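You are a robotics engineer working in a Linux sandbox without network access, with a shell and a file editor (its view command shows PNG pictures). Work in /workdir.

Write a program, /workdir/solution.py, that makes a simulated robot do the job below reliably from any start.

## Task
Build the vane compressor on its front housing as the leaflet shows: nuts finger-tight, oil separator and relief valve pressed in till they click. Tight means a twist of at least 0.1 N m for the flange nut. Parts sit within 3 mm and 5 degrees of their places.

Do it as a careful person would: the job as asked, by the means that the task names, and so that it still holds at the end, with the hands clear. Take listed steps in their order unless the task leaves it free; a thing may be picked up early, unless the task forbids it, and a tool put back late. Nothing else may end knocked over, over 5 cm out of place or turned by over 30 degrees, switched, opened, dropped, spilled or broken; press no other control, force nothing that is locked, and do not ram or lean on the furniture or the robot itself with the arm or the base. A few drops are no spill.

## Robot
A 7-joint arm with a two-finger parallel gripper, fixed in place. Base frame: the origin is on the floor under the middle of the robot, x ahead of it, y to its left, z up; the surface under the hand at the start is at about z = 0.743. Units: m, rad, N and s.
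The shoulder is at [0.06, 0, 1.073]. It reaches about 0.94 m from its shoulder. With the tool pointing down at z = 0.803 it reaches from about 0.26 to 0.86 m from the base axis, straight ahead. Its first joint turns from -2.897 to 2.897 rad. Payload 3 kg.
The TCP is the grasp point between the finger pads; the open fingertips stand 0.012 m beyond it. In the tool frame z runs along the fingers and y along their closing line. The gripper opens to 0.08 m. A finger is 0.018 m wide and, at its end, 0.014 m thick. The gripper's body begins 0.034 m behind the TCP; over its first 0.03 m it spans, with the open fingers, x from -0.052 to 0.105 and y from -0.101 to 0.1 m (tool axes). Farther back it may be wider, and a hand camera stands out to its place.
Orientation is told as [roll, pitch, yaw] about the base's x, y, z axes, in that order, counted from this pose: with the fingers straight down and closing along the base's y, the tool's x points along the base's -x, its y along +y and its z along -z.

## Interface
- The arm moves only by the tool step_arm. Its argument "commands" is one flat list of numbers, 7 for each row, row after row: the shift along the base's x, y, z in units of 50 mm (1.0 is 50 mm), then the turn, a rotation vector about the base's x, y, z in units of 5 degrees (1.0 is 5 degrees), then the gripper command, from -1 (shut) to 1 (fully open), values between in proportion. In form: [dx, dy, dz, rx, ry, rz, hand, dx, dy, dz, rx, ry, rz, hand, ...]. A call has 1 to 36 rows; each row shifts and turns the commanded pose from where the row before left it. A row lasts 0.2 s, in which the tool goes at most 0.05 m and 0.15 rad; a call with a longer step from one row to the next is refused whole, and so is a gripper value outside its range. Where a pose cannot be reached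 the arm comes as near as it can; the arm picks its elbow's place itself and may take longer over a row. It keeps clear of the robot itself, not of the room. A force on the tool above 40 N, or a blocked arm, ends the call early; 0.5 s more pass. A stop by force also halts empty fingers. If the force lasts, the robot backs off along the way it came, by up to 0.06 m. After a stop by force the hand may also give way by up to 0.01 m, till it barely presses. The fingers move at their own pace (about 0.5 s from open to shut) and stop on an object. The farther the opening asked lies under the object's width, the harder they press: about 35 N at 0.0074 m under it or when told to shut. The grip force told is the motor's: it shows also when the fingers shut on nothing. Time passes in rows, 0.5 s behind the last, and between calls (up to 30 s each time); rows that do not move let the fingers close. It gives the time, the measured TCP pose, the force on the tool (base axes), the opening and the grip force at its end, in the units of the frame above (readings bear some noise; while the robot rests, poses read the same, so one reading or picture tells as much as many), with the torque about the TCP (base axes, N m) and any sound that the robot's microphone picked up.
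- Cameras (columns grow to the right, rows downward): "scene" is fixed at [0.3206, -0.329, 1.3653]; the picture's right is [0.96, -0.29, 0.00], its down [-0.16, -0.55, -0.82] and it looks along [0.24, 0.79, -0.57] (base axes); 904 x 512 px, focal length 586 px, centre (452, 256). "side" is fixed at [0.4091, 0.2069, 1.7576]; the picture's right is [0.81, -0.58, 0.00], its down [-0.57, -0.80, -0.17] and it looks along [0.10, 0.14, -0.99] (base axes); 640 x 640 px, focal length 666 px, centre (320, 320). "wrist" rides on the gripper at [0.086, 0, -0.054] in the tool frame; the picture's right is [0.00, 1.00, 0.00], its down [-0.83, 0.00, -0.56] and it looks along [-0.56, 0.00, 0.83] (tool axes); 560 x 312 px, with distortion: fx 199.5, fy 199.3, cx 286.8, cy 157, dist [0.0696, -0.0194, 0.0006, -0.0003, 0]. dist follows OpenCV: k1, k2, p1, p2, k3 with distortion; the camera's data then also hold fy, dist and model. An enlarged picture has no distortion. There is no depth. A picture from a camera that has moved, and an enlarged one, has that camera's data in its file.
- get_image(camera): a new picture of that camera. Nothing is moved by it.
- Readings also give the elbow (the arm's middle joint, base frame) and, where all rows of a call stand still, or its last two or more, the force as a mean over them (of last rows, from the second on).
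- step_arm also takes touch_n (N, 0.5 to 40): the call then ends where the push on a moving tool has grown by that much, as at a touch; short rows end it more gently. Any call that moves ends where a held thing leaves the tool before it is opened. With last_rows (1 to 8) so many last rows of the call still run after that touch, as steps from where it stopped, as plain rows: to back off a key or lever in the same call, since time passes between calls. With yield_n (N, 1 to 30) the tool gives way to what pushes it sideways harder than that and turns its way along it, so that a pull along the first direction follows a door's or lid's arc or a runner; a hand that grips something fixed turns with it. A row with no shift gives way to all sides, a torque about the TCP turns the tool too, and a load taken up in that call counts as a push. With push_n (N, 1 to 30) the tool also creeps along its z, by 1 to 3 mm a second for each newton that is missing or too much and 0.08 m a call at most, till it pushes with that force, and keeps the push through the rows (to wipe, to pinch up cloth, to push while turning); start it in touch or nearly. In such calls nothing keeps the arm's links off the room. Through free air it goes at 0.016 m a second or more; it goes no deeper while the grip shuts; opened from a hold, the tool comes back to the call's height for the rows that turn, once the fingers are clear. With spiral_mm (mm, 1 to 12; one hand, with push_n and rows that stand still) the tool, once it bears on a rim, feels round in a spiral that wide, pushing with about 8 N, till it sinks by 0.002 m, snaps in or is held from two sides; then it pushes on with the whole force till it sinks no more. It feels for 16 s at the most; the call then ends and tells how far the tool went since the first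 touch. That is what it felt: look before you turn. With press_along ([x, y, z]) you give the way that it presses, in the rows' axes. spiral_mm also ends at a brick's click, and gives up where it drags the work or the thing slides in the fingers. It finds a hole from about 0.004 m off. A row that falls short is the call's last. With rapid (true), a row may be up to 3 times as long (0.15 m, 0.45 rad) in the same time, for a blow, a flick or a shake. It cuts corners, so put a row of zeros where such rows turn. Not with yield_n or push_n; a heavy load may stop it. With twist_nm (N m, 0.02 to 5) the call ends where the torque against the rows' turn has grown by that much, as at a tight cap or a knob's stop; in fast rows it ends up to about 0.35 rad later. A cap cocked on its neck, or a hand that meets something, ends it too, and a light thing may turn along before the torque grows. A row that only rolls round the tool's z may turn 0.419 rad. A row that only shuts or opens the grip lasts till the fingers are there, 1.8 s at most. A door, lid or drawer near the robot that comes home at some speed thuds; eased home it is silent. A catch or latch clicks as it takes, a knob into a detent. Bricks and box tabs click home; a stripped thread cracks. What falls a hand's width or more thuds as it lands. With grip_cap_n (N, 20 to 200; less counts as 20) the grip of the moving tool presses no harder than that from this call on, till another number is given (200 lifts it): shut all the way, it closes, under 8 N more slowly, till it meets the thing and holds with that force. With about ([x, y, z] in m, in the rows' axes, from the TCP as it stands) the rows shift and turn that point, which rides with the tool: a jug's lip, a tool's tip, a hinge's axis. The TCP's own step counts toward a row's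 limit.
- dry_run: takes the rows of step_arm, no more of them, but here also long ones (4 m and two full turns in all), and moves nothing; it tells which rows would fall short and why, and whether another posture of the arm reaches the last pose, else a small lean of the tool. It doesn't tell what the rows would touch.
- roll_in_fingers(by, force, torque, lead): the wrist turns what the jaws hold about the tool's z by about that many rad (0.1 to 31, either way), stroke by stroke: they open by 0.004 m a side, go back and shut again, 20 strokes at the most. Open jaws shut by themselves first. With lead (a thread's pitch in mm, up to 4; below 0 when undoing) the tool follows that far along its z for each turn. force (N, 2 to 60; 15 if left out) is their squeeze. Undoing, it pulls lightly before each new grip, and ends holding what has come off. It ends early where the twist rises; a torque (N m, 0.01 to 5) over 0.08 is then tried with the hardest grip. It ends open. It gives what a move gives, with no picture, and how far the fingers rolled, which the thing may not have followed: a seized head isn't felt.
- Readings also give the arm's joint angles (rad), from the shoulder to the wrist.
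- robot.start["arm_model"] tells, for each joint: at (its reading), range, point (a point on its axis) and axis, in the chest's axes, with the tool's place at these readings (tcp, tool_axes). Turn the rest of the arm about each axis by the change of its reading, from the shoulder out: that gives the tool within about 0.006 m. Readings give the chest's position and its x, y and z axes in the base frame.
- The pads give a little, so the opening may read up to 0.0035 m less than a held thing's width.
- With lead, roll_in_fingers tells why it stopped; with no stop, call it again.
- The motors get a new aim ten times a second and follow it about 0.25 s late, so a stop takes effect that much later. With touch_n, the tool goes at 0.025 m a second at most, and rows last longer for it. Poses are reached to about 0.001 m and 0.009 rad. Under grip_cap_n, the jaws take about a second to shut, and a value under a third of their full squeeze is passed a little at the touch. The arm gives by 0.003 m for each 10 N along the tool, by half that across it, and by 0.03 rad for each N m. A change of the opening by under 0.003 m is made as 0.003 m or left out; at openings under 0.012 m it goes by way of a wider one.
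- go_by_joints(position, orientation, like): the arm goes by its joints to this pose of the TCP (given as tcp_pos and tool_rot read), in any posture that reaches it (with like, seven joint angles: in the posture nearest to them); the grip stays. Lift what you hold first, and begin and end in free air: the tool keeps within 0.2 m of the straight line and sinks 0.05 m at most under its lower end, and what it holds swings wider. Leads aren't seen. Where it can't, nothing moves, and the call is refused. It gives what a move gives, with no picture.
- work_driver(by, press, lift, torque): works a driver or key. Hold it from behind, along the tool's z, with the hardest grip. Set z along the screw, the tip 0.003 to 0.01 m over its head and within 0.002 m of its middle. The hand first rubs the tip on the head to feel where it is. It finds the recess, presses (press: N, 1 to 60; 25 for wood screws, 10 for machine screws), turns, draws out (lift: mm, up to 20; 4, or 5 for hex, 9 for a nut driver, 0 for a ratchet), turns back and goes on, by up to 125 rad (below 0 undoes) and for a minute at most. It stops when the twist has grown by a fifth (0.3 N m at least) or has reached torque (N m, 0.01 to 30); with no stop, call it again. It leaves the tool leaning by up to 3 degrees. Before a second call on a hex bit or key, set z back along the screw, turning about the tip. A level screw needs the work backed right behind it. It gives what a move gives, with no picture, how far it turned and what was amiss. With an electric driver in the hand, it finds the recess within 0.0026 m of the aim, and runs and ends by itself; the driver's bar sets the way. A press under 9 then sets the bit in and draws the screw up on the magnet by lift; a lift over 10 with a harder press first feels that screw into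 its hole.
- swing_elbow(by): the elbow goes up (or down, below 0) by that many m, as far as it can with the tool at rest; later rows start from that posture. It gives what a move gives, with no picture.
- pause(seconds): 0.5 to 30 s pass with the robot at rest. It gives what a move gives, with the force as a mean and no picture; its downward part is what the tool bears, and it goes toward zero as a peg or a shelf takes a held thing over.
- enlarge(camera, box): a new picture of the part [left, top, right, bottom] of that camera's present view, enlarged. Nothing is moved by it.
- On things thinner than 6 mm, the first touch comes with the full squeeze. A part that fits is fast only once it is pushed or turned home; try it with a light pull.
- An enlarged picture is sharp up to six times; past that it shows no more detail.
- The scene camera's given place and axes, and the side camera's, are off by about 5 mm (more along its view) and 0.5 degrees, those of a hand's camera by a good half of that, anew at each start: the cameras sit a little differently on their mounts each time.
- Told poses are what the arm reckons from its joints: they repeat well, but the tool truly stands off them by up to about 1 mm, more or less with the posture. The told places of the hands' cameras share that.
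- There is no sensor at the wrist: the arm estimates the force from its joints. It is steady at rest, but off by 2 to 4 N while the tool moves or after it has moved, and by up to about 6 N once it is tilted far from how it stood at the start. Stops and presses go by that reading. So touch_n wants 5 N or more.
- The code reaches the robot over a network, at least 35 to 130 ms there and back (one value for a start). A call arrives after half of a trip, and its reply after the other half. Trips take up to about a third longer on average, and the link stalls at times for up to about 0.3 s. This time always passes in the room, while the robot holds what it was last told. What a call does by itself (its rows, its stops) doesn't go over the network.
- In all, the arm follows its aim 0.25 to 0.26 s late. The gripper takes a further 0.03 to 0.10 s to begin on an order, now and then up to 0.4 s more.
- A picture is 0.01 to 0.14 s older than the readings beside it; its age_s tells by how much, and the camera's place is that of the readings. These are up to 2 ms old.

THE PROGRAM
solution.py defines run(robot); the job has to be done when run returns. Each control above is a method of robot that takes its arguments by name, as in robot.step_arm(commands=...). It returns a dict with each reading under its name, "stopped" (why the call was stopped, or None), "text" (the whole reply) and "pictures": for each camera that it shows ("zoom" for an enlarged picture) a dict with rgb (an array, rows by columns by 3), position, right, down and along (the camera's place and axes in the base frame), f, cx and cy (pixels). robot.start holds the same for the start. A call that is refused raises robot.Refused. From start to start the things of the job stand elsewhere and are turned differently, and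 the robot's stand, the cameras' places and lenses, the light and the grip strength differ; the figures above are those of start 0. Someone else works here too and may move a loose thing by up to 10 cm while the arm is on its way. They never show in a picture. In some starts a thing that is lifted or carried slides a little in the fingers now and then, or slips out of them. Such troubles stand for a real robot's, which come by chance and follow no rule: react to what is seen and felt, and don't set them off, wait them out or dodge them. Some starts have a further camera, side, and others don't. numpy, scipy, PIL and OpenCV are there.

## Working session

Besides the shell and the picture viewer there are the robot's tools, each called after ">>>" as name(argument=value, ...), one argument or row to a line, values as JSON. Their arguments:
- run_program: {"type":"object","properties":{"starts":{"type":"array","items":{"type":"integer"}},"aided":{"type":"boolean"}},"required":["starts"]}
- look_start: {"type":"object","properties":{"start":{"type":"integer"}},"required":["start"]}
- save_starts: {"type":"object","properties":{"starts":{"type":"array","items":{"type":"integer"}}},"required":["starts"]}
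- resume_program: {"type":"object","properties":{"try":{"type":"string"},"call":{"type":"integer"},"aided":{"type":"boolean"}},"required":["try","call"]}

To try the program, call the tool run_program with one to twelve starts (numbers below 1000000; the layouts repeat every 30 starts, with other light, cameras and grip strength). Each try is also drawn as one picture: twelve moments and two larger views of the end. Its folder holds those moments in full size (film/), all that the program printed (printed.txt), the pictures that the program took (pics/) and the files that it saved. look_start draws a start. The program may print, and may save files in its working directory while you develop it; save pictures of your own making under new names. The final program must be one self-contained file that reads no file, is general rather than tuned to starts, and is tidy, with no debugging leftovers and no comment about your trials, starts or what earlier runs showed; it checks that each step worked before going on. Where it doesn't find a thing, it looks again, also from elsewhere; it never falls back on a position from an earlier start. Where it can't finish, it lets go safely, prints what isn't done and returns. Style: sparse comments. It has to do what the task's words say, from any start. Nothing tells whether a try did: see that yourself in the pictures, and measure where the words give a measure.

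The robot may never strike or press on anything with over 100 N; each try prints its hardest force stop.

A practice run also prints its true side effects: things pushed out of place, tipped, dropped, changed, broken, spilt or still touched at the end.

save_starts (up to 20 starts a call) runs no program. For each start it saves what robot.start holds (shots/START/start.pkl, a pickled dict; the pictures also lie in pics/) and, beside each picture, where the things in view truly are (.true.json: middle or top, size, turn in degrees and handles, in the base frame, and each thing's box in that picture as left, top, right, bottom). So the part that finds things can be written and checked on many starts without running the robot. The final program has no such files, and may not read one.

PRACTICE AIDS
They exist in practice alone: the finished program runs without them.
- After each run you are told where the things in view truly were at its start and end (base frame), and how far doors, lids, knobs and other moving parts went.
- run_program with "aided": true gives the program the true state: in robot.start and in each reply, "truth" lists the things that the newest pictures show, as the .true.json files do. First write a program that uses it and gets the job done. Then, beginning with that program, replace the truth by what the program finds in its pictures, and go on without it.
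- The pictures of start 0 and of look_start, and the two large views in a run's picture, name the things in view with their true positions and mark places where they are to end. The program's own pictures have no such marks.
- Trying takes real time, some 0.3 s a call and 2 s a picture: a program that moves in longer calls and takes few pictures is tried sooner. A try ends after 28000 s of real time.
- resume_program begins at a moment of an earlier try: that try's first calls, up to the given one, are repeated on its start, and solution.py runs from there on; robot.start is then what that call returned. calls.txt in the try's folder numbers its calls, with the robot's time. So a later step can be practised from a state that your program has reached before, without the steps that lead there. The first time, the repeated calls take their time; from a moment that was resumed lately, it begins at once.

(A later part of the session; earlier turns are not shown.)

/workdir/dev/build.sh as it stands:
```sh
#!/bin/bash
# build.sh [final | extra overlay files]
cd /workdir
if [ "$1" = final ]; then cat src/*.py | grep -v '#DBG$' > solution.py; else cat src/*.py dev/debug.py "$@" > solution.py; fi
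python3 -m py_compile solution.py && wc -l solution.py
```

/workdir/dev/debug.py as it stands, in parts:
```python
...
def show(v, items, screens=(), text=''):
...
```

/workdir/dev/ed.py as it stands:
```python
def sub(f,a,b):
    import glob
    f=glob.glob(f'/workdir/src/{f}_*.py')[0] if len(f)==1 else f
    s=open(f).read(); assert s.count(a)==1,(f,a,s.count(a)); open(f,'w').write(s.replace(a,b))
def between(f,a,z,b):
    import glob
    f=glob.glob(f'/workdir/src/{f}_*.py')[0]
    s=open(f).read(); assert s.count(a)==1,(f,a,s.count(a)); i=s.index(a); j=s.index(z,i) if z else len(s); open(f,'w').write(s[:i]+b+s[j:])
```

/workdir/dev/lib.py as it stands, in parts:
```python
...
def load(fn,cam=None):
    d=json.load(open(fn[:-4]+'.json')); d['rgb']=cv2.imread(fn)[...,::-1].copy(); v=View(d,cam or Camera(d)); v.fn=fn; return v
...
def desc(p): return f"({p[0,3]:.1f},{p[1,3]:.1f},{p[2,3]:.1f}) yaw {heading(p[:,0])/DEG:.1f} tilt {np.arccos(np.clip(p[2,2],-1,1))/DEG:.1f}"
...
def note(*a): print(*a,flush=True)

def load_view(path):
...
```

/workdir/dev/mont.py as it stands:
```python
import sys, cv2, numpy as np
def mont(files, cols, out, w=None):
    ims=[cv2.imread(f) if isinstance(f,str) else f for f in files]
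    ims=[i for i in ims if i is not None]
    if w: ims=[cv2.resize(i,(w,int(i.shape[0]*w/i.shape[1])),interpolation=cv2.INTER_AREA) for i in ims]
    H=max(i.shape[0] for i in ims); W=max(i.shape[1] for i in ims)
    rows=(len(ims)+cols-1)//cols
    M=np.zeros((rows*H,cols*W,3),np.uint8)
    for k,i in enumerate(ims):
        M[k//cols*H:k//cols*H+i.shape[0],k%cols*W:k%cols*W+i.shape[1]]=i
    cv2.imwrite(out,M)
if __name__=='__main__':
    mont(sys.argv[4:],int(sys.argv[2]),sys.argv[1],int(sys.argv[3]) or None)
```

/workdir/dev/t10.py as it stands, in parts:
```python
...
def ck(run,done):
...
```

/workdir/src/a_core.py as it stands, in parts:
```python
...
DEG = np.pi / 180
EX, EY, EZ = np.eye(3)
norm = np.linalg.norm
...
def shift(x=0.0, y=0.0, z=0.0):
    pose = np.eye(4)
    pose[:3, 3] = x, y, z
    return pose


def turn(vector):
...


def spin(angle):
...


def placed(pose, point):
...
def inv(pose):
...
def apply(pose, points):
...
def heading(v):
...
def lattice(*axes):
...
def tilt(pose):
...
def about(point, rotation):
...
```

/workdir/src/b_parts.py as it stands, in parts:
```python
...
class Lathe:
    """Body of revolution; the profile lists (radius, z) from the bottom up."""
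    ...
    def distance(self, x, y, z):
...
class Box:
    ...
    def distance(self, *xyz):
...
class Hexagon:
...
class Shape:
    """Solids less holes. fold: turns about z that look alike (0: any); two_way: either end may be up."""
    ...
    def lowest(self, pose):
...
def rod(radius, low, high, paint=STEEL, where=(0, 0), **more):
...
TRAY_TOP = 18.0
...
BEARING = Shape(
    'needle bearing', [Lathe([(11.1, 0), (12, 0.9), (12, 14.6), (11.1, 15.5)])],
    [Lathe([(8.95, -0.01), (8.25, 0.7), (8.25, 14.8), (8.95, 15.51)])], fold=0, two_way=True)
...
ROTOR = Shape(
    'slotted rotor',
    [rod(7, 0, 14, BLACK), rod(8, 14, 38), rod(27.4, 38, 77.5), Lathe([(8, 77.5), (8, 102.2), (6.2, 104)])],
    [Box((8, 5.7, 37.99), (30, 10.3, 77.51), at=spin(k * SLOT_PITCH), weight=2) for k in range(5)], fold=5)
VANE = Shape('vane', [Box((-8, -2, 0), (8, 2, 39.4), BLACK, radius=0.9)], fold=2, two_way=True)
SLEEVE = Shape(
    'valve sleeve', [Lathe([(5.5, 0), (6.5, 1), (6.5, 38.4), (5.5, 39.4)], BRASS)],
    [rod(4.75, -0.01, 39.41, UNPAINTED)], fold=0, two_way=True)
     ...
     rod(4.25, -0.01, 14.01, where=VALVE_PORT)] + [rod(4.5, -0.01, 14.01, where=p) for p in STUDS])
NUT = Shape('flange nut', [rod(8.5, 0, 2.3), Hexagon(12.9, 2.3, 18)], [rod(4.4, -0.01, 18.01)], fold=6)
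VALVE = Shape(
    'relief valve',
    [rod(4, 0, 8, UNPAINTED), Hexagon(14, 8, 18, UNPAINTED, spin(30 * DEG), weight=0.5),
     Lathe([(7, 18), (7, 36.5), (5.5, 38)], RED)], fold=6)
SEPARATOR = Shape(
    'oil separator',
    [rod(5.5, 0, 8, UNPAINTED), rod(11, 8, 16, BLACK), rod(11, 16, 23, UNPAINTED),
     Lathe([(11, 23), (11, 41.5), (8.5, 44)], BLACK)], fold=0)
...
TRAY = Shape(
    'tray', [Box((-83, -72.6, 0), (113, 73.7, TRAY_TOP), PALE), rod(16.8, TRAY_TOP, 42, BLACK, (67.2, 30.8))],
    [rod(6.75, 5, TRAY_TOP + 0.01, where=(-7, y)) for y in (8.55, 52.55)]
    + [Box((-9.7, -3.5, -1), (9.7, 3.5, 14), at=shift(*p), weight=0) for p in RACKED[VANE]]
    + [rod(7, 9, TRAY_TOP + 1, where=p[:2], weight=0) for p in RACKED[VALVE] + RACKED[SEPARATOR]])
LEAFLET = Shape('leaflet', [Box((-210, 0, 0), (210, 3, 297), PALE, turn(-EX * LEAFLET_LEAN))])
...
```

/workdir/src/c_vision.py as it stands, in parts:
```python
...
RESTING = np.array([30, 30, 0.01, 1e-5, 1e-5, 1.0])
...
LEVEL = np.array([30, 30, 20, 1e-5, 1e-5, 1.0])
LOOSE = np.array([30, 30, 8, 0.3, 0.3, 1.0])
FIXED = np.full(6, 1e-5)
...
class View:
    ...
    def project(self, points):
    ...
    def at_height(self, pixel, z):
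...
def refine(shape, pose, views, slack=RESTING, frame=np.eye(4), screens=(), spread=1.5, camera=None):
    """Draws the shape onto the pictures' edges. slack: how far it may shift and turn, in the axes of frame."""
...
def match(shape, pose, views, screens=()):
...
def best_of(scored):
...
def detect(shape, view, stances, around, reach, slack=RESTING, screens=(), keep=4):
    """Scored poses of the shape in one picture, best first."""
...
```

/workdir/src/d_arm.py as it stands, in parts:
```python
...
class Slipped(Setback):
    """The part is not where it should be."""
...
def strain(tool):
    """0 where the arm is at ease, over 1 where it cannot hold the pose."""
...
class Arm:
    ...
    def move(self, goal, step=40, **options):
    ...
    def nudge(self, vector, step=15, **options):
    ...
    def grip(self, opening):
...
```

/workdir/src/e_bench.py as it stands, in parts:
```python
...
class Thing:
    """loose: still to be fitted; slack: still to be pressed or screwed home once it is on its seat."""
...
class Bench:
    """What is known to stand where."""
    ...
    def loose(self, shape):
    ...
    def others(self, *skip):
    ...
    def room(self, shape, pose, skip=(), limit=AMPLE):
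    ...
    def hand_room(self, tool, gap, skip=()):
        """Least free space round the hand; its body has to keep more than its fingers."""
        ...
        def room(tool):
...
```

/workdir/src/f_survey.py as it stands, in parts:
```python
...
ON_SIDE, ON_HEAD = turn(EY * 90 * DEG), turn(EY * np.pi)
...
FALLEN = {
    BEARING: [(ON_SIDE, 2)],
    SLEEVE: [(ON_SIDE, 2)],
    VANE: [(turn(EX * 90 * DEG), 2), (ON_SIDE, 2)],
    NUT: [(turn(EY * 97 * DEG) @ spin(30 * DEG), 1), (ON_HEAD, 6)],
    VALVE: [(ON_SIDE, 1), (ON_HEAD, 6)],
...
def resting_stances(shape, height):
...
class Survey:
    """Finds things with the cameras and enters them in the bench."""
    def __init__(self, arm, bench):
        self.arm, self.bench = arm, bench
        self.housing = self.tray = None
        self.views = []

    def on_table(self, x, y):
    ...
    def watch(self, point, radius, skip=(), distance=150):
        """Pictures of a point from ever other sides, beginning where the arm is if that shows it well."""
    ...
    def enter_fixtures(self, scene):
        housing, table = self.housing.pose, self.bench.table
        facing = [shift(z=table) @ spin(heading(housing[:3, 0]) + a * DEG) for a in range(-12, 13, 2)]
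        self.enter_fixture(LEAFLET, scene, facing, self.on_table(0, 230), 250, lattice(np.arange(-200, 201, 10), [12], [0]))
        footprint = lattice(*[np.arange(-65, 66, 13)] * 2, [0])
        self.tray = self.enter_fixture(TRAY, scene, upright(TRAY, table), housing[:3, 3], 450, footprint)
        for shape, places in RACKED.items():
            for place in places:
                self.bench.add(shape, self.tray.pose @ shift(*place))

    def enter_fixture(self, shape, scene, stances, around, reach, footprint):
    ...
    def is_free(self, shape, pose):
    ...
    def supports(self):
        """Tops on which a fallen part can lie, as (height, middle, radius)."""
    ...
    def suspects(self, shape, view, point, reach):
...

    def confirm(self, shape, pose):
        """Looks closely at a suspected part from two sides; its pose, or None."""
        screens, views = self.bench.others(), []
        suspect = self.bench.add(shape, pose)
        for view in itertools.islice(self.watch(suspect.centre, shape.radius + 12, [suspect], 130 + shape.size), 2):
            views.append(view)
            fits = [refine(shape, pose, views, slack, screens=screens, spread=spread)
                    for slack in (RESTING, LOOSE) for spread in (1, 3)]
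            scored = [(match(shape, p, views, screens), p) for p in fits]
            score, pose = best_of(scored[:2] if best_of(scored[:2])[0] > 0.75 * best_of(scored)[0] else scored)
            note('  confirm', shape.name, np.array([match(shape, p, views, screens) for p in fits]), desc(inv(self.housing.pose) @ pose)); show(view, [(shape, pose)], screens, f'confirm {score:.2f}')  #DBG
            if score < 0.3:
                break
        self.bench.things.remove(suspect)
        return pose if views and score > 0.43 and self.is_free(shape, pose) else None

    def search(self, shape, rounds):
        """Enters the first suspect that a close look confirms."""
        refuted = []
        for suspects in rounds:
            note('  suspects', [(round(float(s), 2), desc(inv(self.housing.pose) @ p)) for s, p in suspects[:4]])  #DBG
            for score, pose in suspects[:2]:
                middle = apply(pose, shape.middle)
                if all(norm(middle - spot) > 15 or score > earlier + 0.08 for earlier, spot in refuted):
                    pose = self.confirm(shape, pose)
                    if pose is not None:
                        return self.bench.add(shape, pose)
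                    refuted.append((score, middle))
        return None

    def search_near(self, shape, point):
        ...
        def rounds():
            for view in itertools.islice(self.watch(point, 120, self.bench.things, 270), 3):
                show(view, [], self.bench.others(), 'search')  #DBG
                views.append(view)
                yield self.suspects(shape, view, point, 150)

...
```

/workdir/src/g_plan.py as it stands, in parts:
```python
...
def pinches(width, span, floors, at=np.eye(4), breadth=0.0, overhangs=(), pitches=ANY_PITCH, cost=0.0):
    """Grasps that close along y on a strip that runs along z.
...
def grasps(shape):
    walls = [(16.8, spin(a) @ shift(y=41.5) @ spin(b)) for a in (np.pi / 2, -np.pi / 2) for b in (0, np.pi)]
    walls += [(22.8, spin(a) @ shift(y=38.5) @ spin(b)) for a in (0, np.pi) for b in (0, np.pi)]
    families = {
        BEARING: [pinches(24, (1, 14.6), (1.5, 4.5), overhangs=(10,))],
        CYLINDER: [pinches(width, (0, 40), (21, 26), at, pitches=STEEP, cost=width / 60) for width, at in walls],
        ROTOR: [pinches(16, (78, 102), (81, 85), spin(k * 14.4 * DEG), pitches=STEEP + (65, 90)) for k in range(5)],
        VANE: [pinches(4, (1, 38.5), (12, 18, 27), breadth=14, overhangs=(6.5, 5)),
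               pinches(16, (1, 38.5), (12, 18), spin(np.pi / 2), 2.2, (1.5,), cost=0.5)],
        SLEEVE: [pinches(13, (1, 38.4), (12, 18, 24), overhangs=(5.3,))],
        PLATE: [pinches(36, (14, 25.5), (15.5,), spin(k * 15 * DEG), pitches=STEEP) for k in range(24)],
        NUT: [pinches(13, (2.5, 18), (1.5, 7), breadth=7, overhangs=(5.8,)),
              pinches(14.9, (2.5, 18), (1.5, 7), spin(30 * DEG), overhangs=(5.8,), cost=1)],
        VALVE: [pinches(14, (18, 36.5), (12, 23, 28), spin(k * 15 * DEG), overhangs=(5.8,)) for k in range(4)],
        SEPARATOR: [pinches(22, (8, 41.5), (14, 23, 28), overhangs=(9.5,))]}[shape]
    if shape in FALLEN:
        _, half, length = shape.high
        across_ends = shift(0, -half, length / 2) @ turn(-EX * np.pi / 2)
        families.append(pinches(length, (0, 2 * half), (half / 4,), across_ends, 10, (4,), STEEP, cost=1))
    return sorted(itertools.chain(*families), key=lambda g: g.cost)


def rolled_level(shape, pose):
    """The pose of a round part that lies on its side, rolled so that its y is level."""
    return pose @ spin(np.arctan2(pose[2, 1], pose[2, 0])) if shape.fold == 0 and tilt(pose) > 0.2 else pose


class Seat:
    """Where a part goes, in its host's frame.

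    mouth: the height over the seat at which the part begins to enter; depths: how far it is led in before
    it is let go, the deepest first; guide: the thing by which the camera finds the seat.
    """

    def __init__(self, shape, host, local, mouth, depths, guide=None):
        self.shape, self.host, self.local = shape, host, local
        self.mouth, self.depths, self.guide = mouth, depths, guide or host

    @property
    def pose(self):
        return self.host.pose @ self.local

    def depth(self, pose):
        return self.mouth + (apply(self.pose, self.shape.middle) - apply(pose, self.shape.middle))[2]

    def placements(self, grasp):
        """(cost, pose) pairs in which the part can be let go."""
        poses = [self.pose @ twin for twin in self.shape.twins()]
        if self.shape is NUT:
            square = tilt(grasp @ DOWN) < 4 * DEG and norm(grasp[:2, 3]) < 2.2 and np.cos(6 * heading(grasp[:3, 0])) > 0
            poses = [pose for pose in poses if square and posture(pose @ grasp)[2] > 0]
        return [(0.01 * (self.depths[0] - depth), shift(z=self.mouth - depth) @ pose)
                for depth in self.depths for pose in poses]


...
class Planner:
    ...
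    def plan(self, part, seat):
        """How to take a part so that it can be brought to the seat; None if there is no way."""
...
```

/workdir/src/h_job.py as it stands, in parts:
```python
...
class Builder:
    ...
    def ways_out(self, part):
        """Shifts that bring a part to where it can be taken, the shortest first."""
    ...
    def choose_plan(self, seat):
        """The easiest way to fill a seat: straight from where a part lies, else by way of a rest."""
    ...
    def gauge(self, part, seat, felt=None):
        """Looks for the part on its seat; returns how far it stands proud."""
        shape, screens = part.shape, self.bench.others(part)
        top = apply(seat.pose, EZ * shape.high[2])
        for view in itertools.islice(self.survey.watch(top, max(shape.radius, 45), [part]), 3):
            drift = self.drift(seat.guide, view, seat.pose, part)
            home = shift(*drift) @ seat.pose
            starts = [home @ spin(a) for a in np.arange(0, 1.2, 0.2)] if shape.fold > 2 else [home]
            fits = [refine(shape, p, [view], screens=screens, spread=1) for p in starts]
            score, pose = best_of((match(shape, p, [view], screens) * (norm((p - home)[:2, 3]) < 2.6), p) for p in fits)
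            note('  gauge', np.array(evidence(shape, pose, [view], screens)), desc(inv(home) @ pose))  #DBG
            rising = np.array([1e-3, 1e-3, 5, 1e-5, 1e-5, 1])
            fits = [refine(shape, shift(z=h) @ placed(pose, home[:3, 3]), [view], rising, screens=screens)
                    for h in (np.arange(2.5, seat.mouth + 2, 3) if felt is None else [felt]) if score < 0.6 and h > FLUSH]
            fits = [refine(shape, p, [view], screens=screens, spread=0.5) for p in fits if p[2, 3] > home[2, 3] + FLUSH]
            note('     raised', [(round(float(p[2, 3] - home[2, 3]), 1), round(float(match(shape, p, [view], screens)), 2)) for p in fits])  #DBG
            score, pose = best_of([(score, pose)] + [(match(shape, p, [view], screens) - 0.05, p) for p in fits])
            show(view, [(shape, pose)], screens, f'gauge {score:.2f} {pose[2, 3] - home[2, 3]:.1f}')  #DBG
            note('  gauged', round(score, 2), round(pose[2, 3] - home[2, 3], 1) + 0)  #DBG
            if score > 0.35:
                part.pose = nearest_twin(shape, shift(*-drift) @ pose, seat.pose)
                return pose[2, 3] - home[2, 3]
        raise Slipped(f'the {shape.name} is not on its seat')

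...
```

View /tmp/m.png

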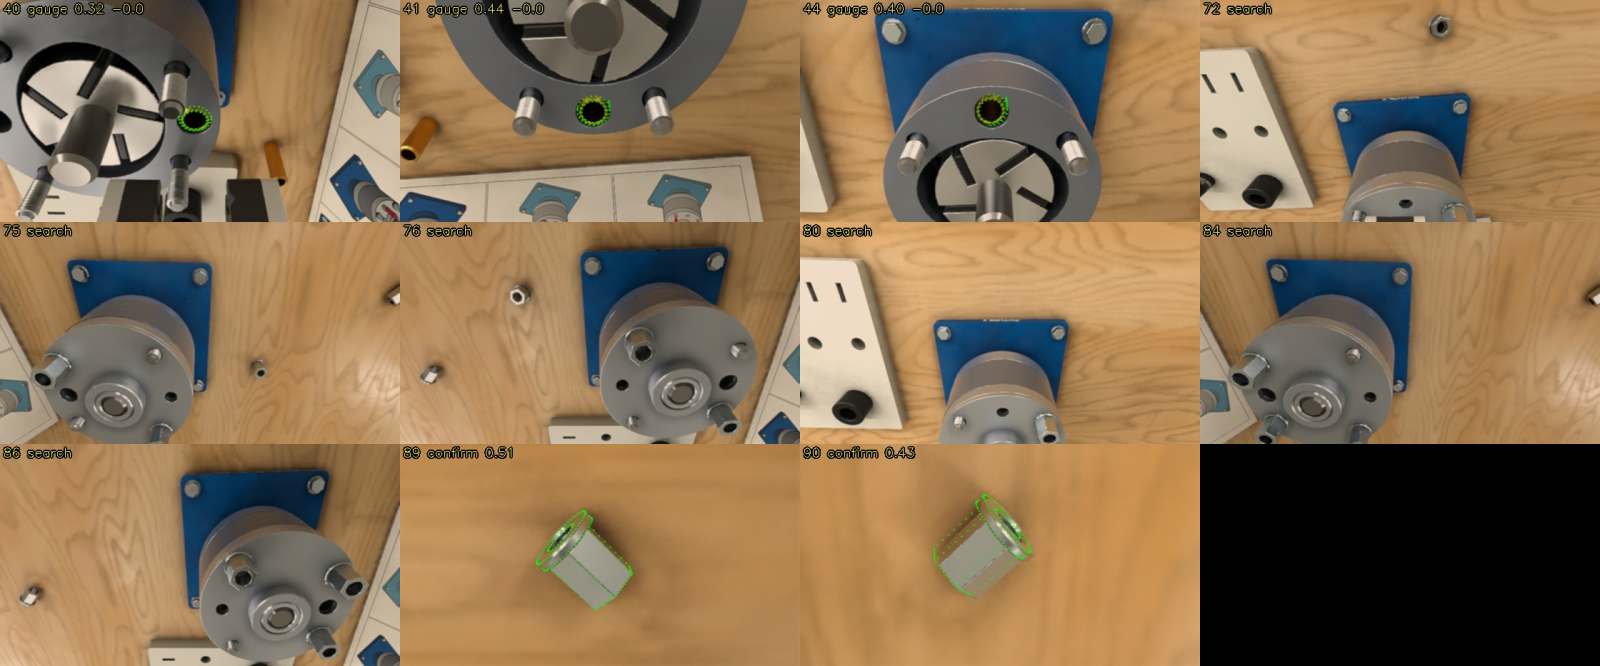

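```bash
cd /workdir/dev && cat > /tmp/e.py <<'EOF'
from ed import *
sub('b', "NUT = Shape('flange nut', [rod(8.5, 0, 2.3), Hexagon(12.9, 2.3, 18)], [rod(4.4, -0.01, 18.01)], fold=6)",
"""NUT = Shape(
    'flange nut', [Lathe([(8, 0), (8.48, 0.5), (8.48, 2), (8, 2.5)]), Hexagon(12.85, 2.5, 18)],
    [rod(4.4, -0.01, 18.01)], fold=6)""")
sub('f', "NUT: [(turn(EY * 97 * DEG) @ spin(30 * DEG), 1), (ON_HEAD, 6)],", "NUT: [(turn(EY * 93.5 * DEG) @ spin(k * 20 * DEG), 1) for k in range(3)] + [(ON_HEAD, 6)],")
sub('c', "LOOSE = np.array(", "TIPPING = np.array([30, 30, 0.1, 0.3, 0.3, 1.0])\nLOOSE = np.array(")
between('f', "    def confirm(self, shape, pose):", "    def search(self", '''    def fit_closely(self, shape, starts, views, screens):
        """The best of the fits that keep a part's stance, unless one that tips or raises it is clearly better."""
        fits = []
        for (slack, trust), start, spread in itertools.product(((RESTING, 1), (TIPPING, 0.85), (LOOSE, 0.75)), starts, (1, 3)):
            pose = refine(shape, start, views, slack, screens=screens, spread=spread)
            score = match(shape, pose, views, screens)
            if self.is_free(shape, shift(z=-1.5) @ pose):
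                fits.append((score * trust, score, shift(z=max(self.bench.table - shape.lowest(pose), 0)) @ pose))
        return max(fits, key=lambda f: f[0], default=(0, 0, starts[0]))[1:]

    def confirm(self, shape, suspect):
        """Looks closely at a suspected part from two sides; its pose, or None."""
        screens, views, starts, score = self.bench.others(), [], [suspect], 0
        middle = apply(suspect, shape.middle)
        looks = self.watch(middle, shape.radius + 12, distance=130 + shape.size, beware=Thing(shape, suspect))
        for view in itertools.islice(looks, 2):
            views.append(view)
            stances = resting_stances(shape, shape.lowest(suspect))
            starts += [pose for _, pose in detect(shape, view, stances, middle, 10, screens=screens)[:2]]
            score, pose = self.fit_closely(shape, starts, views, screens)
            starts = [suspect, pose]
            note('  confirm', shape.name, np.array([score]), desc(inv(self.housing.pose) @ pose)); show(view, [(shape, pose)], screens, f'confirm {score:.2f}')  #DBG
            if score < 0.35:
                break
        return starts[-1] if score > 0.45 else None

''')
EOF
PYTHONPATH=. python3 /tmp/e.py; cat t10.py | head -40
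```

```text
from lib import *
SH={s.name:s for s in list(globals().values()) if isinstance(s,Shape)}
class FA:
    aim=tool_pose([400,0,1100],0); held=None
    def fails_at(s,t): return False
    def reaches(s,t): return True
def mk(n):
    th,cl,T=pickle.load(open(f'/tmp/bench{n}.pkl','rb'))
    B=Builder.__new__(Builder); b=B.bench=Bench(); b.table=T; b.clutter=cl
    for nm,p,l in th: b.add(SH[nm],p,l)
    B.arm=FA(); B.survey=Survey(B.arm,b); B.survey.housing=b.things[0]; B.survey.tray=b.things[2]; B.planner=Planner(B.arm,b)
    return B
def ck(run,done):
    c=pickle.load(open(glob.glob(f'/workdir/runs/{run}*/ck{done:02d}.pkl')[0],'rb'))
    B=Builder.__new__(Builder); b=B.bench=Bench(); b.table=c['table']; b.clutter=np.array(c['clutter'],float).reshape(-1,3)
    for nm,p,l,sb in c['things']: b.things.append(Thing(SH[nm],np.array(p),l))
    B.arm=FA(); B.arm.aim=np.array(c['aim']); B.survey=Survey(B.arm,b); B.survey.housing=b.things[0]; B.survey.tray=b.things[2]; B.planner=Planner(B.arm,b)
    fitted={t.shape:t for t in b.things if not t.loose}
    def seat(k):
        shape,host,local,mouth,depths,guide=STEPS[k]
        return Seat(shape,fitted[host],local,mouth,depths,fitted[guide])
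    return B,seat
def pl(B,part,seat):
    t=time.time()
    try: plan=B.choose_plan(seat); part=plan.part
    except Setback: return part,f'{part.shape.name.split()[-1][:3]} FAIL {time.time()-t:.0f}s'
    c,tool,gap=B.planner.release_pose(part,plan.grasp.pose,plan.grasp.width,plan.seat)
    return part,f"{part.shape.name.split()[-1][:3]}{'' if plan.seat is seat else '*'+type(plan.seat).__name__} c{plan.cost:.1f} p{tilt(plan.grasp.pose@DOWN)/DEG:.0f} l{tilt(plan.tool@DOWN)/DEG:.0f}/{tilt(tool@DOWN)/DEG:.0f} d{plan.seat.depth(tool@inv(plan.grasp.pose)):.0f} {time.time()-t:.0f}s"
if __name__=='__main__':
  for n in map(int,sys.argv[1:]):
    B=mk(n); fitted={HOUSING:B.survey.housing}; out=[]
    for shape,host,local,mouth,depths,guide in STEPS:
        seat=Seat(shape,fitted[host],local,mouth,depths,fitted[guide])
        if not B.bench.loose(shape): continue
        part,o=pl(B,B.bench.loose(shape)[0],seat); out.append(o)
        part.pose=seat.pose; part.loose=False; fitted[shape]=part
    print(n,' | '.join(out),flush=True)
```

```bash
cd /workdir/dev && cat > /tmp/e.py <<'EOF'
from ed import *
between('f', "    def fit_closely(", "    def search(self", '''    def fit_closely(self, suspect, views):
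        """Scores a suspect and corrects its pose; it keeps a resting stance unless another fits clearly better."""
        shape, screens, fits = suspect.shape, self.bench.others(suspect), [(0, 0, suspect.pose)]
        stances = resting_stances(shape, shape.lowest(suspect.pose))
        starts = [suspect.pose] + [p for _, p in detect(shape, views[-1], stances, suspect.centre, 10, screens=screens)[:2]]
        for start, spread, (slack, trust) in itertools.product(starts, (1, 3), ((RESTING, 1), (TIPPING, 0.85), (LOOSE, 0.75))):
            pose = refine(shape, start, views, slack, screens=screens, spread=spread)
            if self.is_free(shape, shift(z=-1) @ pose, [suspect]):
                score = match(shape, pose, views, screens)
                fits.append((score * trust, score, shift(z=max(self.bench.table - shape.lowest(pose), 0)) @ pose))
        _, score, suspect.pose = best_of(fits)
        note('  confirm', shape.name, np.array([score]), desc(inv(self.housing.pose) @ suspect.pose)); show(views[-1], [(shape, suspect.pose)], screens, f'confirm {score:.2f}')  #DBG
        return score

    def confirm(self, shape, pose):
        """Looks closely at a suspected part from two sides; its pose, or None."""
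        suspect, views, score = Thing(shape, pose), [], 0
        self.bench.things.append(suspect)
        for view in itertools.islice(self.watch(suspect.centre, shape.radius + 12, [suspect], 130 + shape.size), 2):
            views.append(view)
            score = self.fit_closely(suspect, views)
            if score < 0.35:
                break
        self.bench.things.remove(suspect)
        return suspect.pose if score > 0.45 else None

''')
between('f', "    def is_free(", "    def enter_parts", '''    def is_free(self, shape, pose, skip=()):
        middle = apply(pose, shape.middle)
        return (self.bench.room(shape, shift(z=3) @ pose, skip) > -0.7
                and all(norm(t.centre - middle) > 10 for t in self.bench.things if t not in skip))

''')
EOF
PYTHONPATH=. python3 /tmp/e.py; cat > t22.py <<'EOF'
from t10 import *
import lib, re
lib.note=lambda *a:None; lib.show=lambda *a:None
for run in sys.argv[1:]:
  for d in sorted(glob.glob(f'/workdir/runs/{run}*')):
    table=pickle.load(open(d+'/ck00.pkl','rb'))['table']
    fs=sorted(glob.glob(d+'/v*confirm.pkl')); groups=[]
    for f in fs:
        v,items,screens=load_view(f); n=int(f[-15:-12]); s,p=items[0]
        if groups and len(groups[-1])==1 and groups[-1][0][0]==n-1 and norm(apply(p,s.middle)-apply(groups[-1][0][3],s.middle))<15: groups[-1].append((n,v,s,p,screens))
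        else: groups.append([(n,v,s,p,screens)])
    out=[]
    for g in groups:
        if len(g)<2: continue
        n,v,s,p,screens=g[0]
        b=Bench(); b.table=table; b.things=[Thing(*x,False) for x in screens]
        S=Survey(None,b); S.housing=b.things[0]; S.tray=[t for t in b.things if t.shape is TRAY][0]
        mid=apply(p,s.middle); H=S.housing.pose
        h=min((x[0] for x in S.supports()),key=lambda z:abs(z-s.lowest(p)))
        q=shift(*v.at_height(v.project(mid),mid[2]+h-s.lowest(p))-mid+[1,-1,0])@p
        t=Thing(s,q); b.things.append(t); t0=time.time()
        a=S.fit_closely(t,[v]); c=S.fit_closely(t,[v,g[1][1]])
        m=apply(inv(H),t.centre)
        out.append(f'v{n} {s.name.split()[-1]} {a:.2f} {c:.2f}'+(f' ({m[0]:.0f},{m[1]:.0f}) z{s.lowest(t.pose)-table:.1f} t{tilt(t.pose)/DEG:.0f} {time.time()-t0:.0f}s' if c>.33 else ''))
    print(d[-12:],' | '.join(out),flush=True)
EOF
(python3 t22.py 024_start9 023 > /tmp/a.txt &  python3 t22.py 024_start11 024_start0 024_start3 022 021 > /tmp/b.txt; wait); cat /tmp/a.txt /tmp/b.txt
```

```text
s/024_start9 v3 bearing 0.76 0.76 (-94,89) z0.0 t0 3s | v8 bearing 0.72 0.60 (-100,-270) z0.0 t0 2s | v48 plate 0.77 0.76 (25,-250) z0.0 t0 3s | v55 bearing 0.74 0.62 (-100,-275) z0.0 t0 1s | v59 bearing 0.72 0.70 (-100,-274) z0.0 t0 2s | v82 nut 0.27 0.18 | v89 nut 0.52 0.58 (48,-247) z0.0 t92 2s | v92 nut 0.29 0.20 | v95 nut 0.57 0.41 (176,193) z9.6 t90 2s | v100 nut 0.35 0.23 | v102 nut 0.36 0.20 | v104 nut 0.33 0.20 | v107 nut 0.30 0.20 | v109 nut 0.29 0.19 | v113 nut 0.56 0.50 (48,-247) z0.0 t92 2s | v122 nut 0.38 0.20 | v125 nut 0.40 0.21 | v128 nut 0.36 0.35 (227,225) z0.0 t0 2s
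/023_start12 v2 bearing 0.80 0.76 (-45,96) z0.0 t0 3s | v5 bearing 0.80 0.70 (-87,87) z0.0 t0 3s | v9 bearing 0.78 0.70 (-103,107) z0.0 t0 2s | v14 bearing 0.71 0.63 (-150,-270) z0.0 t0 1s
s/023_start4 v54 nut 0.77 0.74 (-175,-150) z0.0 t0 2s
s/023_start5 v2 bearing 0.77 0.61 (-15,123) z0.0 t0 3s | v5 bearing 0.77 0.66 (52,107) z0.4 t0 2s | v58 nut 0.70 0.71 (-50,-269) z0.0 t0 2s
/024_start11 v4 bearing 0.76 0.72 (151,-250) z0.0 t0 2s | v50 nut 0.61 0.53 (-63,-129) z0.0 t93 3s | v59 nut 0.71 0.70 (-150,-251) z0.0 t0 2s | v67 nut 0.61 0.58 (-78,-231) z0.0 t93 2s | v72 nut 0.64 0.53 (-75,-231) z0.0 t95 2s | v77 nut 0.61 0.55 (-75,-231) z0.0 t94 2s | v83 nut 0.62 0.53 (-75,-231) z0.0 t93 2s | v89 nut 0.40 0.23 | v91 nut 0.41 0.26 | v93 nut 0.39 0.24 | v97 nut 0.37 0.31 | v108 nut 0.41 0.22 | v110 nut 0.37 0.19 | v114 nut 0.44 0.31 | v116 nut 0.57 0.36 (23,269) z0.0 t100 2s | v120 nut 0.10 0.25 | v122 nut 0.30 0.20 | v124 nut 0.68 0.52 (116,229) z0.0 t87 3s | v127 nut 0.63 0.66 (-75,-231) z0.0 t93 2s | v133 nut 0.61 0.62 (-76,-231) z0.0 t93 2s | v139 nut 0.71 0.62 (-76,-225) z0.0 t0 2s
s/024_start0 v25 vane 0.81 0.77 (181,61) z18.0 t90 2s | v30 vane 0.84 0.78 (175,-189) z0.0 t90 1s | v39 sleeve 0.76 0.59 (-116,-21) z0.0 t90 1s | v49 plate 0.83 0.82 (-179,87) z0.0 t0 3s
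s/024_start3 v4 bearing 0.72 0.72 (-225,-269) z0.0 t0 1s
s/022_start3 v4 bearing 0.74 0.71 (-225,-270) z0.0 t0 1s
s/022_start4 v20 vane 0.00 0.00 | v40 vane 0.31 0.38 (26,9) z116.0 t0 2s | v52 vane 0.49 0.45 (585,-0) z0.0 t88 1s | v55 vane 0.41 0.22 | v65 vane 0.38 0.15
s/022_start5 v2 bearing 0.75 0.56 (-39,130) z0.0 t0 4s | v6 bearing 0.76 0.69 (-39,129) z0.0 t0 3s | v10 bearing 0.76 0.74 (-39,129) z0.5 t1 3s | v14 bearing 0.77 0.50 (-39,129) z0.0 t0 3s | v17 bearing 0.71 0.65 (-39,129) z0.0 t0 3s | v20 bearing 0.76 0.68 (-39,129) z0.0 t0 3s | v23 bearing 0.70 0.74 (-39,129) z0.5 t0 3s | v26 bearing 0.77 0.71 (-39,129) z0.0 t0 3s | v30 bearing 0.78 0.63 (-39,129) z0.0 t0 3s | v34 bearing 0.76 0.74 (-39,129) z0.5 t0 3s | v38 bearing 0.77 0.68 (-39,129) z0.0 t0 3s | v42 bearing 0.77 0.73 (-39,129) z0.5 t0 3s | v46 bearing 0.74 0.67 (-39,129) z0.0 t0 3s
s/021_start2 
```

```bash
cd /workdir && python3 dev/mont.py /tmp/m.png 4 400 runs/024_start11/v12[45]_confirm.jpg runs/024_start11/v11[67]_confirm.jpg runs/024_start9/v09[56]_confirm.jpg runs/022_start4/v05[23]_confirm.jpg; grep -h "leaflet" runs/024_start{9,11}/printed.txt
```

```text
[139s #78] leaflet [0.61, 0.2, 0.1] (85.2,153.5,-62.0) yaw 4.4 tilt 0.0
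[122s #75] leaflet [0.45, 0.15, 0.16] (0.2,175.9,-62.0) yaw 1.1 tilt 0.0
```

View /tmp/m.png

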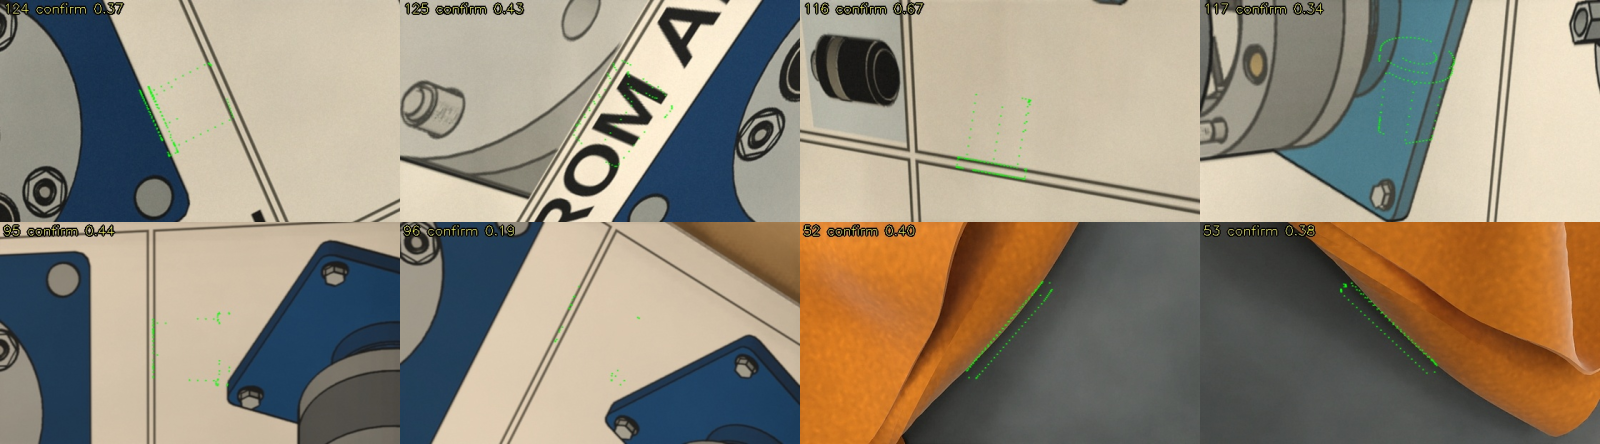

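```bash
cd /workdir/dev && cat > /tmp/e.py <<'EOF'
from ed import *
between('f', "    def is_free(", "    def enter_parts", '''    def is_free(self, shape, pose, skip=()):
        middle = apply(pose, shape.middle)
        across, behind, _ = apply(inv(self.leaflet.pose), middle)
        return ((abs(across) > LEAFLET.high[0] or behind < 0) and self.bench.room(shape, shift(z=3) @ pose, skip) > -0.7
                and all(norm(t.centre - middle) > 10 for t in self.bench.things if t not in skip))

''')
sub('f', "self.housing = self.tray = None", "self.housing = self.tray = self.leaflet = None")
sub('f', """        self.enter_fixture(LEAFLET, scene, facing, self.on_table(0, 230), 250, lattice(np.arange(-200, 201, 10), [12], [0]))
""", """        footprint = lattice(np.arange(-200, 201, 10), [12], [0])
        self.leaflet = self.enter_fixture(LEAFLET, scene, facing, self.on_table(0, 230), 250, footprint)
""")
sub('f', "return suspect.pose if score > 0.45 else None", "return suspect.pose if score > 0.46 else None")
sub('f', "yield self.suspects(shape, view, point, 150)", "yield self.suspects(shape, view, point, 220)")
sub('h', "            if score > 0.35:\n                part.pose = nearest_twin", "            if score > (0.25 if shape is SLEEVE else 0.35):\n                part.pose = nearest_twin")
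EOF
PYTHONPATH=. python3 /tmp/e.py; sed -i 's/B.survey.tray=b.things\[2\];/B.survey.tray=b.things[2]; B.survey.leaflet=b.things[1];/' t10.py; sed -i 's/S.housing=b.things\[0\];/S.housing=b.things[0]; S.leaflet=b.things[1];/' t22.py; cat resume.py; cat > t23.py <<'EOF'
from t10 import *
rng=np.random.default_rng(int(sys.argv[1]))
for shape,k in ((NUT,15),(BEARING,11),(VALVE,16),(SEPARATOR,17),(ROTOR,2),(SLEEVE,9)):
  out=[]
  for i in range(8):
    B,seat=ck(sys.argv[2],k); part=B.bench.loose(shape)[0]
    st=spin(rng.uniform(0,7))@FALLEN[shape][0][0]@spin(rng.uniform(0,7))
    while True:
        p=B.survey.on_table(rng.uniform(-250,250),rng.uniform(-250,50))
        part.pose=shift(*p-EZ*shape.lowest(st))@st
        if B.bench.room(shape,shift(z=3)@part.pose,[part])>1: break
    t=time.time(); B.drag_out=lambda p:None
    try:
        s=seat(k); plan=B.choose_plan(s)
        out.append(f"{'seat' if plan.seat is s else 'spot'} c{plan.cost:.1f} w{plan.grasp.width:.0f} end{tilt(plan.release@inv(plan.grasp.pose))/DEG:.0f} {time.time()-t:.0f}s")
    except Setback: out.append('FAIL')
  print(shape.name,' | '.join(out),flush=True)
EOF
(python3 t23.py 1 024_start11 > /tmp/a.txt & python3 t23.py 2 024_start3 > /tmp/b.txt; wait); cat /tmp/a.txt /tmp/b.txt
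```

```text
import sys, glob, base64, zlib
run, done = sys.argv[1], int(sys.argv[2]); last = int(sys.argv[3]) if len(sys.argv) > 3 else 99
d = glob.glob(f'/workdir/runs/{run}*')[0]
blob = base64.b64encode(zlib.compress(open(f'{d}/ck{done:02d}.pkl', 'rb').read())).decode()
print([l for l in open(d + '/printed.txt') if l.strip().endswith(f'checkpoint {done}')])
open('/tmp/ov.py', 'w').write(f"""
import base64 as _b64, zlib as _z
_ck = _pickle.loads(_z.decompress(_b64.b64decode('{blob}')))
STEPS = STEPS[:{last}]
_build = Builder.build
def _resume(b):
    shapes = {{s.name: s for s in globals().values() if isinstance(s, Shape)}}
    for n, p, loose, sb in _ck['things']:
        t = Thing(shapes[n], np.array(p), loose); t.setbacks = sb; b.bench.things.append(t)
        if t.shape is HOUSING: b.survey.housing = t
        if t.shape is TRAY: b.survey.tray = t
    b.bench.table, b.bench.clutter = _ck['table'], np.array(_ck['clutter'], float).reshape(-1, 3)
    c = b.arm.camera = Camera.__new__(Camera); c.mount, c.gain = np.array(_ck['mount']), np.array(_ck['gain'])
    b.arm.aim, b.arm.opening, b.done = np.array(_ck['aim']), _ck['opening'], _ck['done']
    note('resumed', (b.arm.pose - b.arm.aim)[:3, 3])
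    b.survey.take_stock = lambda: None
    _build(b)
Builder.build = _resume
""")
flange nut FAIL | spot c5.6 w18 end90 2s | spot c5.3 w18 end90 2s | spot c5.3 w18 end90 2s | spot c5.5 w18 end90 2s | spot c4.4 w15 end20 2s | spot c5.6 w18 end90 2s | spot c9.2 w15 end90 2s
needle bearing seat c2.4 w24 end0 0s | spot c5.1 w16 end90 3s | seat c2.3 w24 end0 0s | spot c2.2 w24 end24 1s | seat c3.2 w24 end0 0s | seat c2.4 w24 end0 0s | spot c2.4 w24 end24 2s | seat c2.3 w24 end0 0s
relief valve spot c5.5 w38 end90 2s | spot c5.3 w38 end90 1s | spot c5.4 w38 end90 1s | FAIL | spot c5.3 w38 end90 2s | spot c5.0 w38 end90 1s | spot c5.4 w38 end90 1s | FAIL
oil separator spot c5.4 w22 end90 2s | seat c2.0 w22 end0 0s | seat c1.9 w22 end0 0s | spot c5.0 w44 end90 2s | seat c2.0 w22 end0 1s | seat c2.1 w22 end0 1s | spot c5.4 w22 end90 1s | spot c4.9 w44 end90 1s
slotted rotor spot c7.1 w16 end90 0s | spot c5.3 w104 end90 1s | seat c1.9 w16 end0 0s | seat c1.8 w16 end0 0s | spot c5.2 w104 end90 1s | spot c5.1 w104 end90 1s | seat c2.0 w16 end0 0s | spot c5.3 w104 end90 1s
valve sleeve seat c2.5 w13 end0 1s | seat c2.7 w13 end0 1s | seat c2.5 w13 end0 1s | seat c2.6 w13 end0 1s | seat c2.4 w13 end0 1s | seat c2.7 w13 end0 1s | seat c2.5 w13 end0 1s | seat c2.5 w13 end0 1s
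flange nut spot c2.8 w13 end20 2s | spot c6.4 w18 end90 2s | spot c5.3 w18 end90 2s | spot c3.7 w15 end20 2s | FAIL | FAIL | FAIL | FAIL
needle bearing seat c2.4 w24 end0 0s | seat c2.3 w24 end0 0s | seat c2.5 w24 end0 0s | spot c2.2 w24 end24 1s | seat c2.4 w24 end0 0s | seat c2.4 w24 end0 0s | seat c2.9 w24 end0 1s | seat c2.4 w24 end0 0s
relief valve seat c2.6 w14 end0 0s | spot c5.6 w38 end90 1s | seat c2.6 w14 end0 0s | spot c5.5 w38 end90 1s | spot c6.2 w38 end90 1s | FAIL | seat c2.7 w14 end0 0s | spot c5.3 w38 end90 1s
oil separator spot c4.9 w44 end90 1s | spot c4.8 w44 end90 1s | seat c2.0 w22 end0 0s | spot c4.8 w44 end90 1s | seat c2.4 w22 end0 0s | spot c4.8 w44 end90 1s | spot c5.9 w22 end90 1s | spot c4.9 w44 end90 1s
slotted rotor FAIL | seat c2.6 w16 end0 0s | seat c3.3 w16 end0 0s | seat c2.5 w16 end0 0s | spot c5.4 w16 end90 1s | seat c7.4 w16 end0 2s | spot c5.2 w104 end90 1s | FAIL
valve sleeve spot c5.6 w13 end90 4s | spot c6.4 w39 end90 2s | seat c2.5 w13 end0 0s | seat c2.5 w13 end0 1s | seat c2.4 w13 end0 1s | seat c2.7 w13 end0 1s | seat c2.5 w13 end0 1s | seat c2.4 w13 end0 1s
```

```bash
cd /workdir/dev && cat > /tmp/e.py <<'EOF'
from ed import *
sub('g', "    if shape in FALLEN:\n        _, half", "    if shape.size < 60:\n        _, half")
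between('g', "def rolled_level(", "class Seat", '''def rolled_level(shape, pose):
    """The pose of a part that lies on its side, rolled as the closing fingers would roll it, so that its y is level."""
    return pose @ spin(np.arctan2(pose[2, 1], pose[2, 0])) if shape is not VANE and 0.2 < tilt(pose) < 2.9 else pose


''')
between('g', "        NUT: [pinches(13,", "        VALVE:", """        NUT: [pinches(13.5, (2.5, 18), (1.5, 7), breadth=7, overhangs=(5.8,))],
""")
EOF
PYTHONPATH=. python3 /tmp/e.py; sed -i 's/        if t.shape is TRAY: b.survey.tray = t/&\n        if t.shape is LEAFLET: b.survey.leaflet = t/' resume.py; cat > t23.py <<'EOF'
from t10 import *
rng=np.random.default_rng(int(sys.argv[1]))
for shape,k in ((NUT,15),(BEARING,11),(VALVE,16),(SEPARATOR,17),(ROTOR,2),(SLEEVE,9),(VANE,7)):
  if len(sys.argv)>3 and shape.name.split()[-1] not in sys.argv[3:]: continue
  out=[]
  for i in range(8):
    B,seat=ck(sys.argv[2],k); part=B.bench.loose(shape)[0]
    st=spin(rng.uniform(0,7))@FALLEN[shape][0][0]@spin(rng.uniform(0,7)*(shape is not VANE))
    if shape is NUT and i==0: st=ON_HEAD
    c=part.centre; tray=B.survey.tray
    while True:
        p=np.r_[c[:2]+rng.normal(0,45,2),B.bench.table]
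        if TRAY.distance(apply(inv(tray.pose),[p+5*EZ]))[0]<0: p[2]+=TRAY_TOP
        part.pose=shift(*p-EZ*shape.lowest(st)-apply(st,shape.middle)*[1,1,0])@st
        if B.bench.room(shape,shift(z=3)@part.pose,[part])>1: break
    t=time.time(); o=[]
    def drag(part):
        for way in itertools.islice(B.ways_out(part),6):
            for stroke in (way,way/2,way/4):
                if norm(stroke)>10 and B.planner.drag(part,stroke): part.pose=shift(*stroke)@part.pose; o.append(f'drag{norm(stroke):.0f}'); return
        o.append('FAIL'+desc(inv(B.survey.housing.pose)@part.pose))
    B.drag_out=drag
    for _ in range(5):
      try:
        s=seat(k); plan=B.choose_plan(s); end=plan.release@inv(plan.grasp.pose)
        o.append(f"{'seat' if plan.seat is s else 'spot'}{plan.cost:.1f}w{plan.grasp.width:.0f}"+(f"e{tilt(end)/DEG:.0f}" if tilt(end)>.1 else ''))
        if plan.seat is s: break
        if tilt(end)<.6 or tilt(end)>2.6: break
        if shape is NUT: end=placed(spin(heading(end[:3,2]))@FALLEN[NUT][0][0],end[:3,3])
        part.pose=shift(z=B.bench.table-shape.lowest(end))@end
      except Setback:
        if o[-1].startswith('FAIL'): break
    else: o.append('LOOP')
    out.append(' '.join(o)+f' {time.time()-t:.0f}s')
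  print(shape.name,' | '.join(out),flush=True)
EOF
(python3 t23.py 1 024_start11 > /tmp/a.txt & python3 t23.py 2 024_start3 > /tmp/b.txt; wait); cat /tmp/a.txt /tmp/b.txt
```

```text
flange nut drag25 drag25 drag25 drag25 drag25 LOOP 13s | spot2.8w14e20 1s | spot2.9w14e20 1s | spot2.8w14e20 1s | spot4.3w14e20 2s | spot3.3w14e20 1s | spot2.9w14e20 1s | spot3.4w14e20 2s
needle bearing seat2.3w24 0s | seat2.3w24 0s | seat2.3w24 0s | seat2.3w24 0s | seat2.4w24 0s | seat2.4w24 0s | seat2.3w24 0s | seat2.3w24 0s
relief valve spot5.4w38e90 seat2.9w14 2s | spot6.1w38e90 seat2.9w14 1s | spot5.6w38e90 seat3.1w14 1s | seat3.4w14 0s | drag25 seat3.1w14 8s | spot6.5w38e90 seat3.1w14 1s | spot5.4w38e90 seat2.9w14 2s | spot5.4w38e90 seat2.9w14 2s
oil separator spot4.9w44e90 seat1.9w22 2s | spot5.8w22e90 seat1.9w22 2s | seat2.6w22 0s | spot5.6w22e90 seat1.9w22 3s | spot5.3w22e90 seat1.9w22 3s | spot4.8w44e90 seat1.9w22 1s | spot5.3w44e90 seat1.9w22 2s | spot4.8w44e90 seat1.9w22 1s
slotted rotor drag45 spot7.1w16e90 seat2.0w16 3s | drag25 spot6.4w16e90 seat2.0w16 3s | FAIL(-30.1,31.9,-34.6) yaw 4.3 tilt 90.0 2s | drag25 seat2.5w16 2s | drag70 spot7.2w16e90 seat2.0w16 4s | spot6.2w16e90 seat2.0w16 1s | drag100 spot6.5w16e90 seat2.2w16 7s | seat2.6w16 0s
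valve sleeve FAIL(428.7,135.1,-55.5) yaw 123.5 tilt 90.0 10s | seat4.9w13 3s | spot7.2w13e90 seat2.4w13 2s | spot8.4w39e90 seat2.5w13 3s | spot11.5w39e90 seat2.5w13 3s | spot11.5w13e90 seat2.4w13 2s | spot7.6w39e90 seat2.5w13 4s | spot6.0w39e90 seat2.5w13 3s
vane spot6.0w39e90 spot4.2w16 3s | spot6.0w39e90 spot4.2w16 2s | spot7.1w16e90 spot4.2w16 3s | spot4.2w16 2s | spot4.2w16 2s | drag25 spot4.4w16 12s | spot4.7w16 2s | spot6.1w39e90 spot4.2w16 3s
flange nut drag25 drag25 drag25 drag25 drag25 LOOP 12s | spot2.9w14e20 1s | spot7.0w18e90 spot2.8w14e20 2s | spot2.8w14e20 1s | spot5.9w14e90 spot2.8w14e20 2s | spot6.9w18e90 spot2.8w14e20 2s | spot5.7w18e90 spot2.8w14e20 3s | drag25 drag25 spot5.8w14e90 spot2.8w14e20 10s
needle bearing seat2.3w24 0s | seat2.3w24 0s | seat2.4w24 0s | spot2.3w24e24 1s | seat2.3w24 0s | seat2.4w24 0s | seat2.3w24 0s | seat2.3w24 0s
relief valve spot5.4w38e90 seat2.9w14 1s | spot6.6w38e90 seat2.9w14 1s | seat3.6w14 0s | seat3.8w14 0s | seat8.4w14 2s | spot5.5w38e90 seat2.9w14 2s | spot5.4w38e90 seat2.9w14 2s | spot5.5w38e90 seat2.9w14 2s
oil separator spot5.9w22e90 seat1.9w22 2s | drag25 spot13.1w22e90 seat2.0w22 2s | seat3.5w22 1s | spot4.8w44e90 seat1.9w22 1s | spot5.0w44e90 seat1.9w22 2s | spot6.2w22e90 seat1.9w22 1s | seat2.4w22 1s | spot5.0w44e90 seat1.9w22 1s
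slotted rotor drag45 seat3.0w16 3s | spot7.4w16e90 seat1.9w16 0s | drag25 spot7.1w16e90 seat1.9w16 2s | drag25 spot7.0w16e90 seat2.1w16 9s | FAIL(160.6,57.6,-34.7) yaw 47.8 tilt 90.0 1s | FAIL(58.8,48.3,-34.6) yaw -45.1 tilt 90.0 2s | FAIL(-19.7,41.1,-34.6) yaw -168.3 tilt 90.0 2s | FAIL(156.4,172.0,-34.6) yaw 48.6 tilt 90.0 1s
valve sleeve spot11.1w39e90 seat2.4w13 4s | spot10.5w39e90 seat2.4w13 5s | spot11.5w39e90 seat2.4w13 4s | spot6.5w39e90 seat2.4w13 5s | spot11.3w13e90 seat2.4w13 3s | seat8.5w13 5s | spot11.1w39e90 seat2.4w13 4s | spot5.2w39e90 seat2.4w13 4s
vane spot6.1w16e90 spot4.2w16 3s | spot6.2w16e90 spot4.2w16 3s | spot6.1w39e90 spot4.3w16 3s | spot6.2w16e90 spot4.2w16 2s | spot6.0w39e90 spot4.3w16 3s | spot6.0w39e90 spot4.2w16 2s | spot4.7w16 2s | spot4.6w16 2s
```

```bash
cd /workdir/dev && cat > /tmp/e.py <<'EOF'
from ed import *
sub('g', """        NUT: [pinches(13.5, (2.5, 18), (1.5, 7), breadth=7, overhangs=(5.8,))],
""", """        NUT: [pinches(13.5, (2.5, 18), (1.5, 7), breadth=7, overhangs=(5.8,)),
              pinches(17, (0, 2.5), (-5,), pitches=(135, 155, 180))],
""")
EOF
PYTHONPATH=. python3 /tmp/e.py; python3 t23.py 1 024_start11 nut; cat > drop.py <<'EOF'


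_fetch = Builder.fetch
_dropped = []
def _drop_fetch(self, seat):
    place = _fetch(self, seat)
    arm = self.arm
    if self.done in _DROP and self.done not in _dropped and place is seat:
        _dropped.append(self.done)
        rng = np.random.default_rng(int(self.survey.housing.pose[0, 3] * 10) + self.done)
        arm.nudge(6 * EZ)
        tool = about(arm.aim[:3, 3], arm.aim[:3, 1] * rng.choice([-1, 1]) * rng.uniform(0.1, 0.3)) @ arm.aim
        if self.bench.hand_room(tool, arm.gap + 14, [arm.held]) > 2 and strain(tool) < 0.9 and self.bench.room(arm.held.shape, tool @ inv(arm.grasp), [arm.held]) > 1: arm.move(tool)
        note('ODD test drop')
        held, arm.held = arm.held, None
        arm.grip(arm.gap + 12)
        arm.held = held
        raise Slipped('dropped for the test')
    return place
Builder.fetch = _drop_fetch
_DROP = (0, 1, 2, 4, 9, 10, 13, 16, 17)
EOF
./build.sh dev/drop.py
```

```text
flange nut spot8.5w17e115 spot2.8w14e20 3s | spot2.8w14e20 1s | spot2.9w14e20 1s | spot2.8w14e20 1s | spot4.3w14e20 1s | spot3.3w14e20 1s | spot2.9w14e20 1s | spot3.4w14e20 1s
2063 solution.py
```

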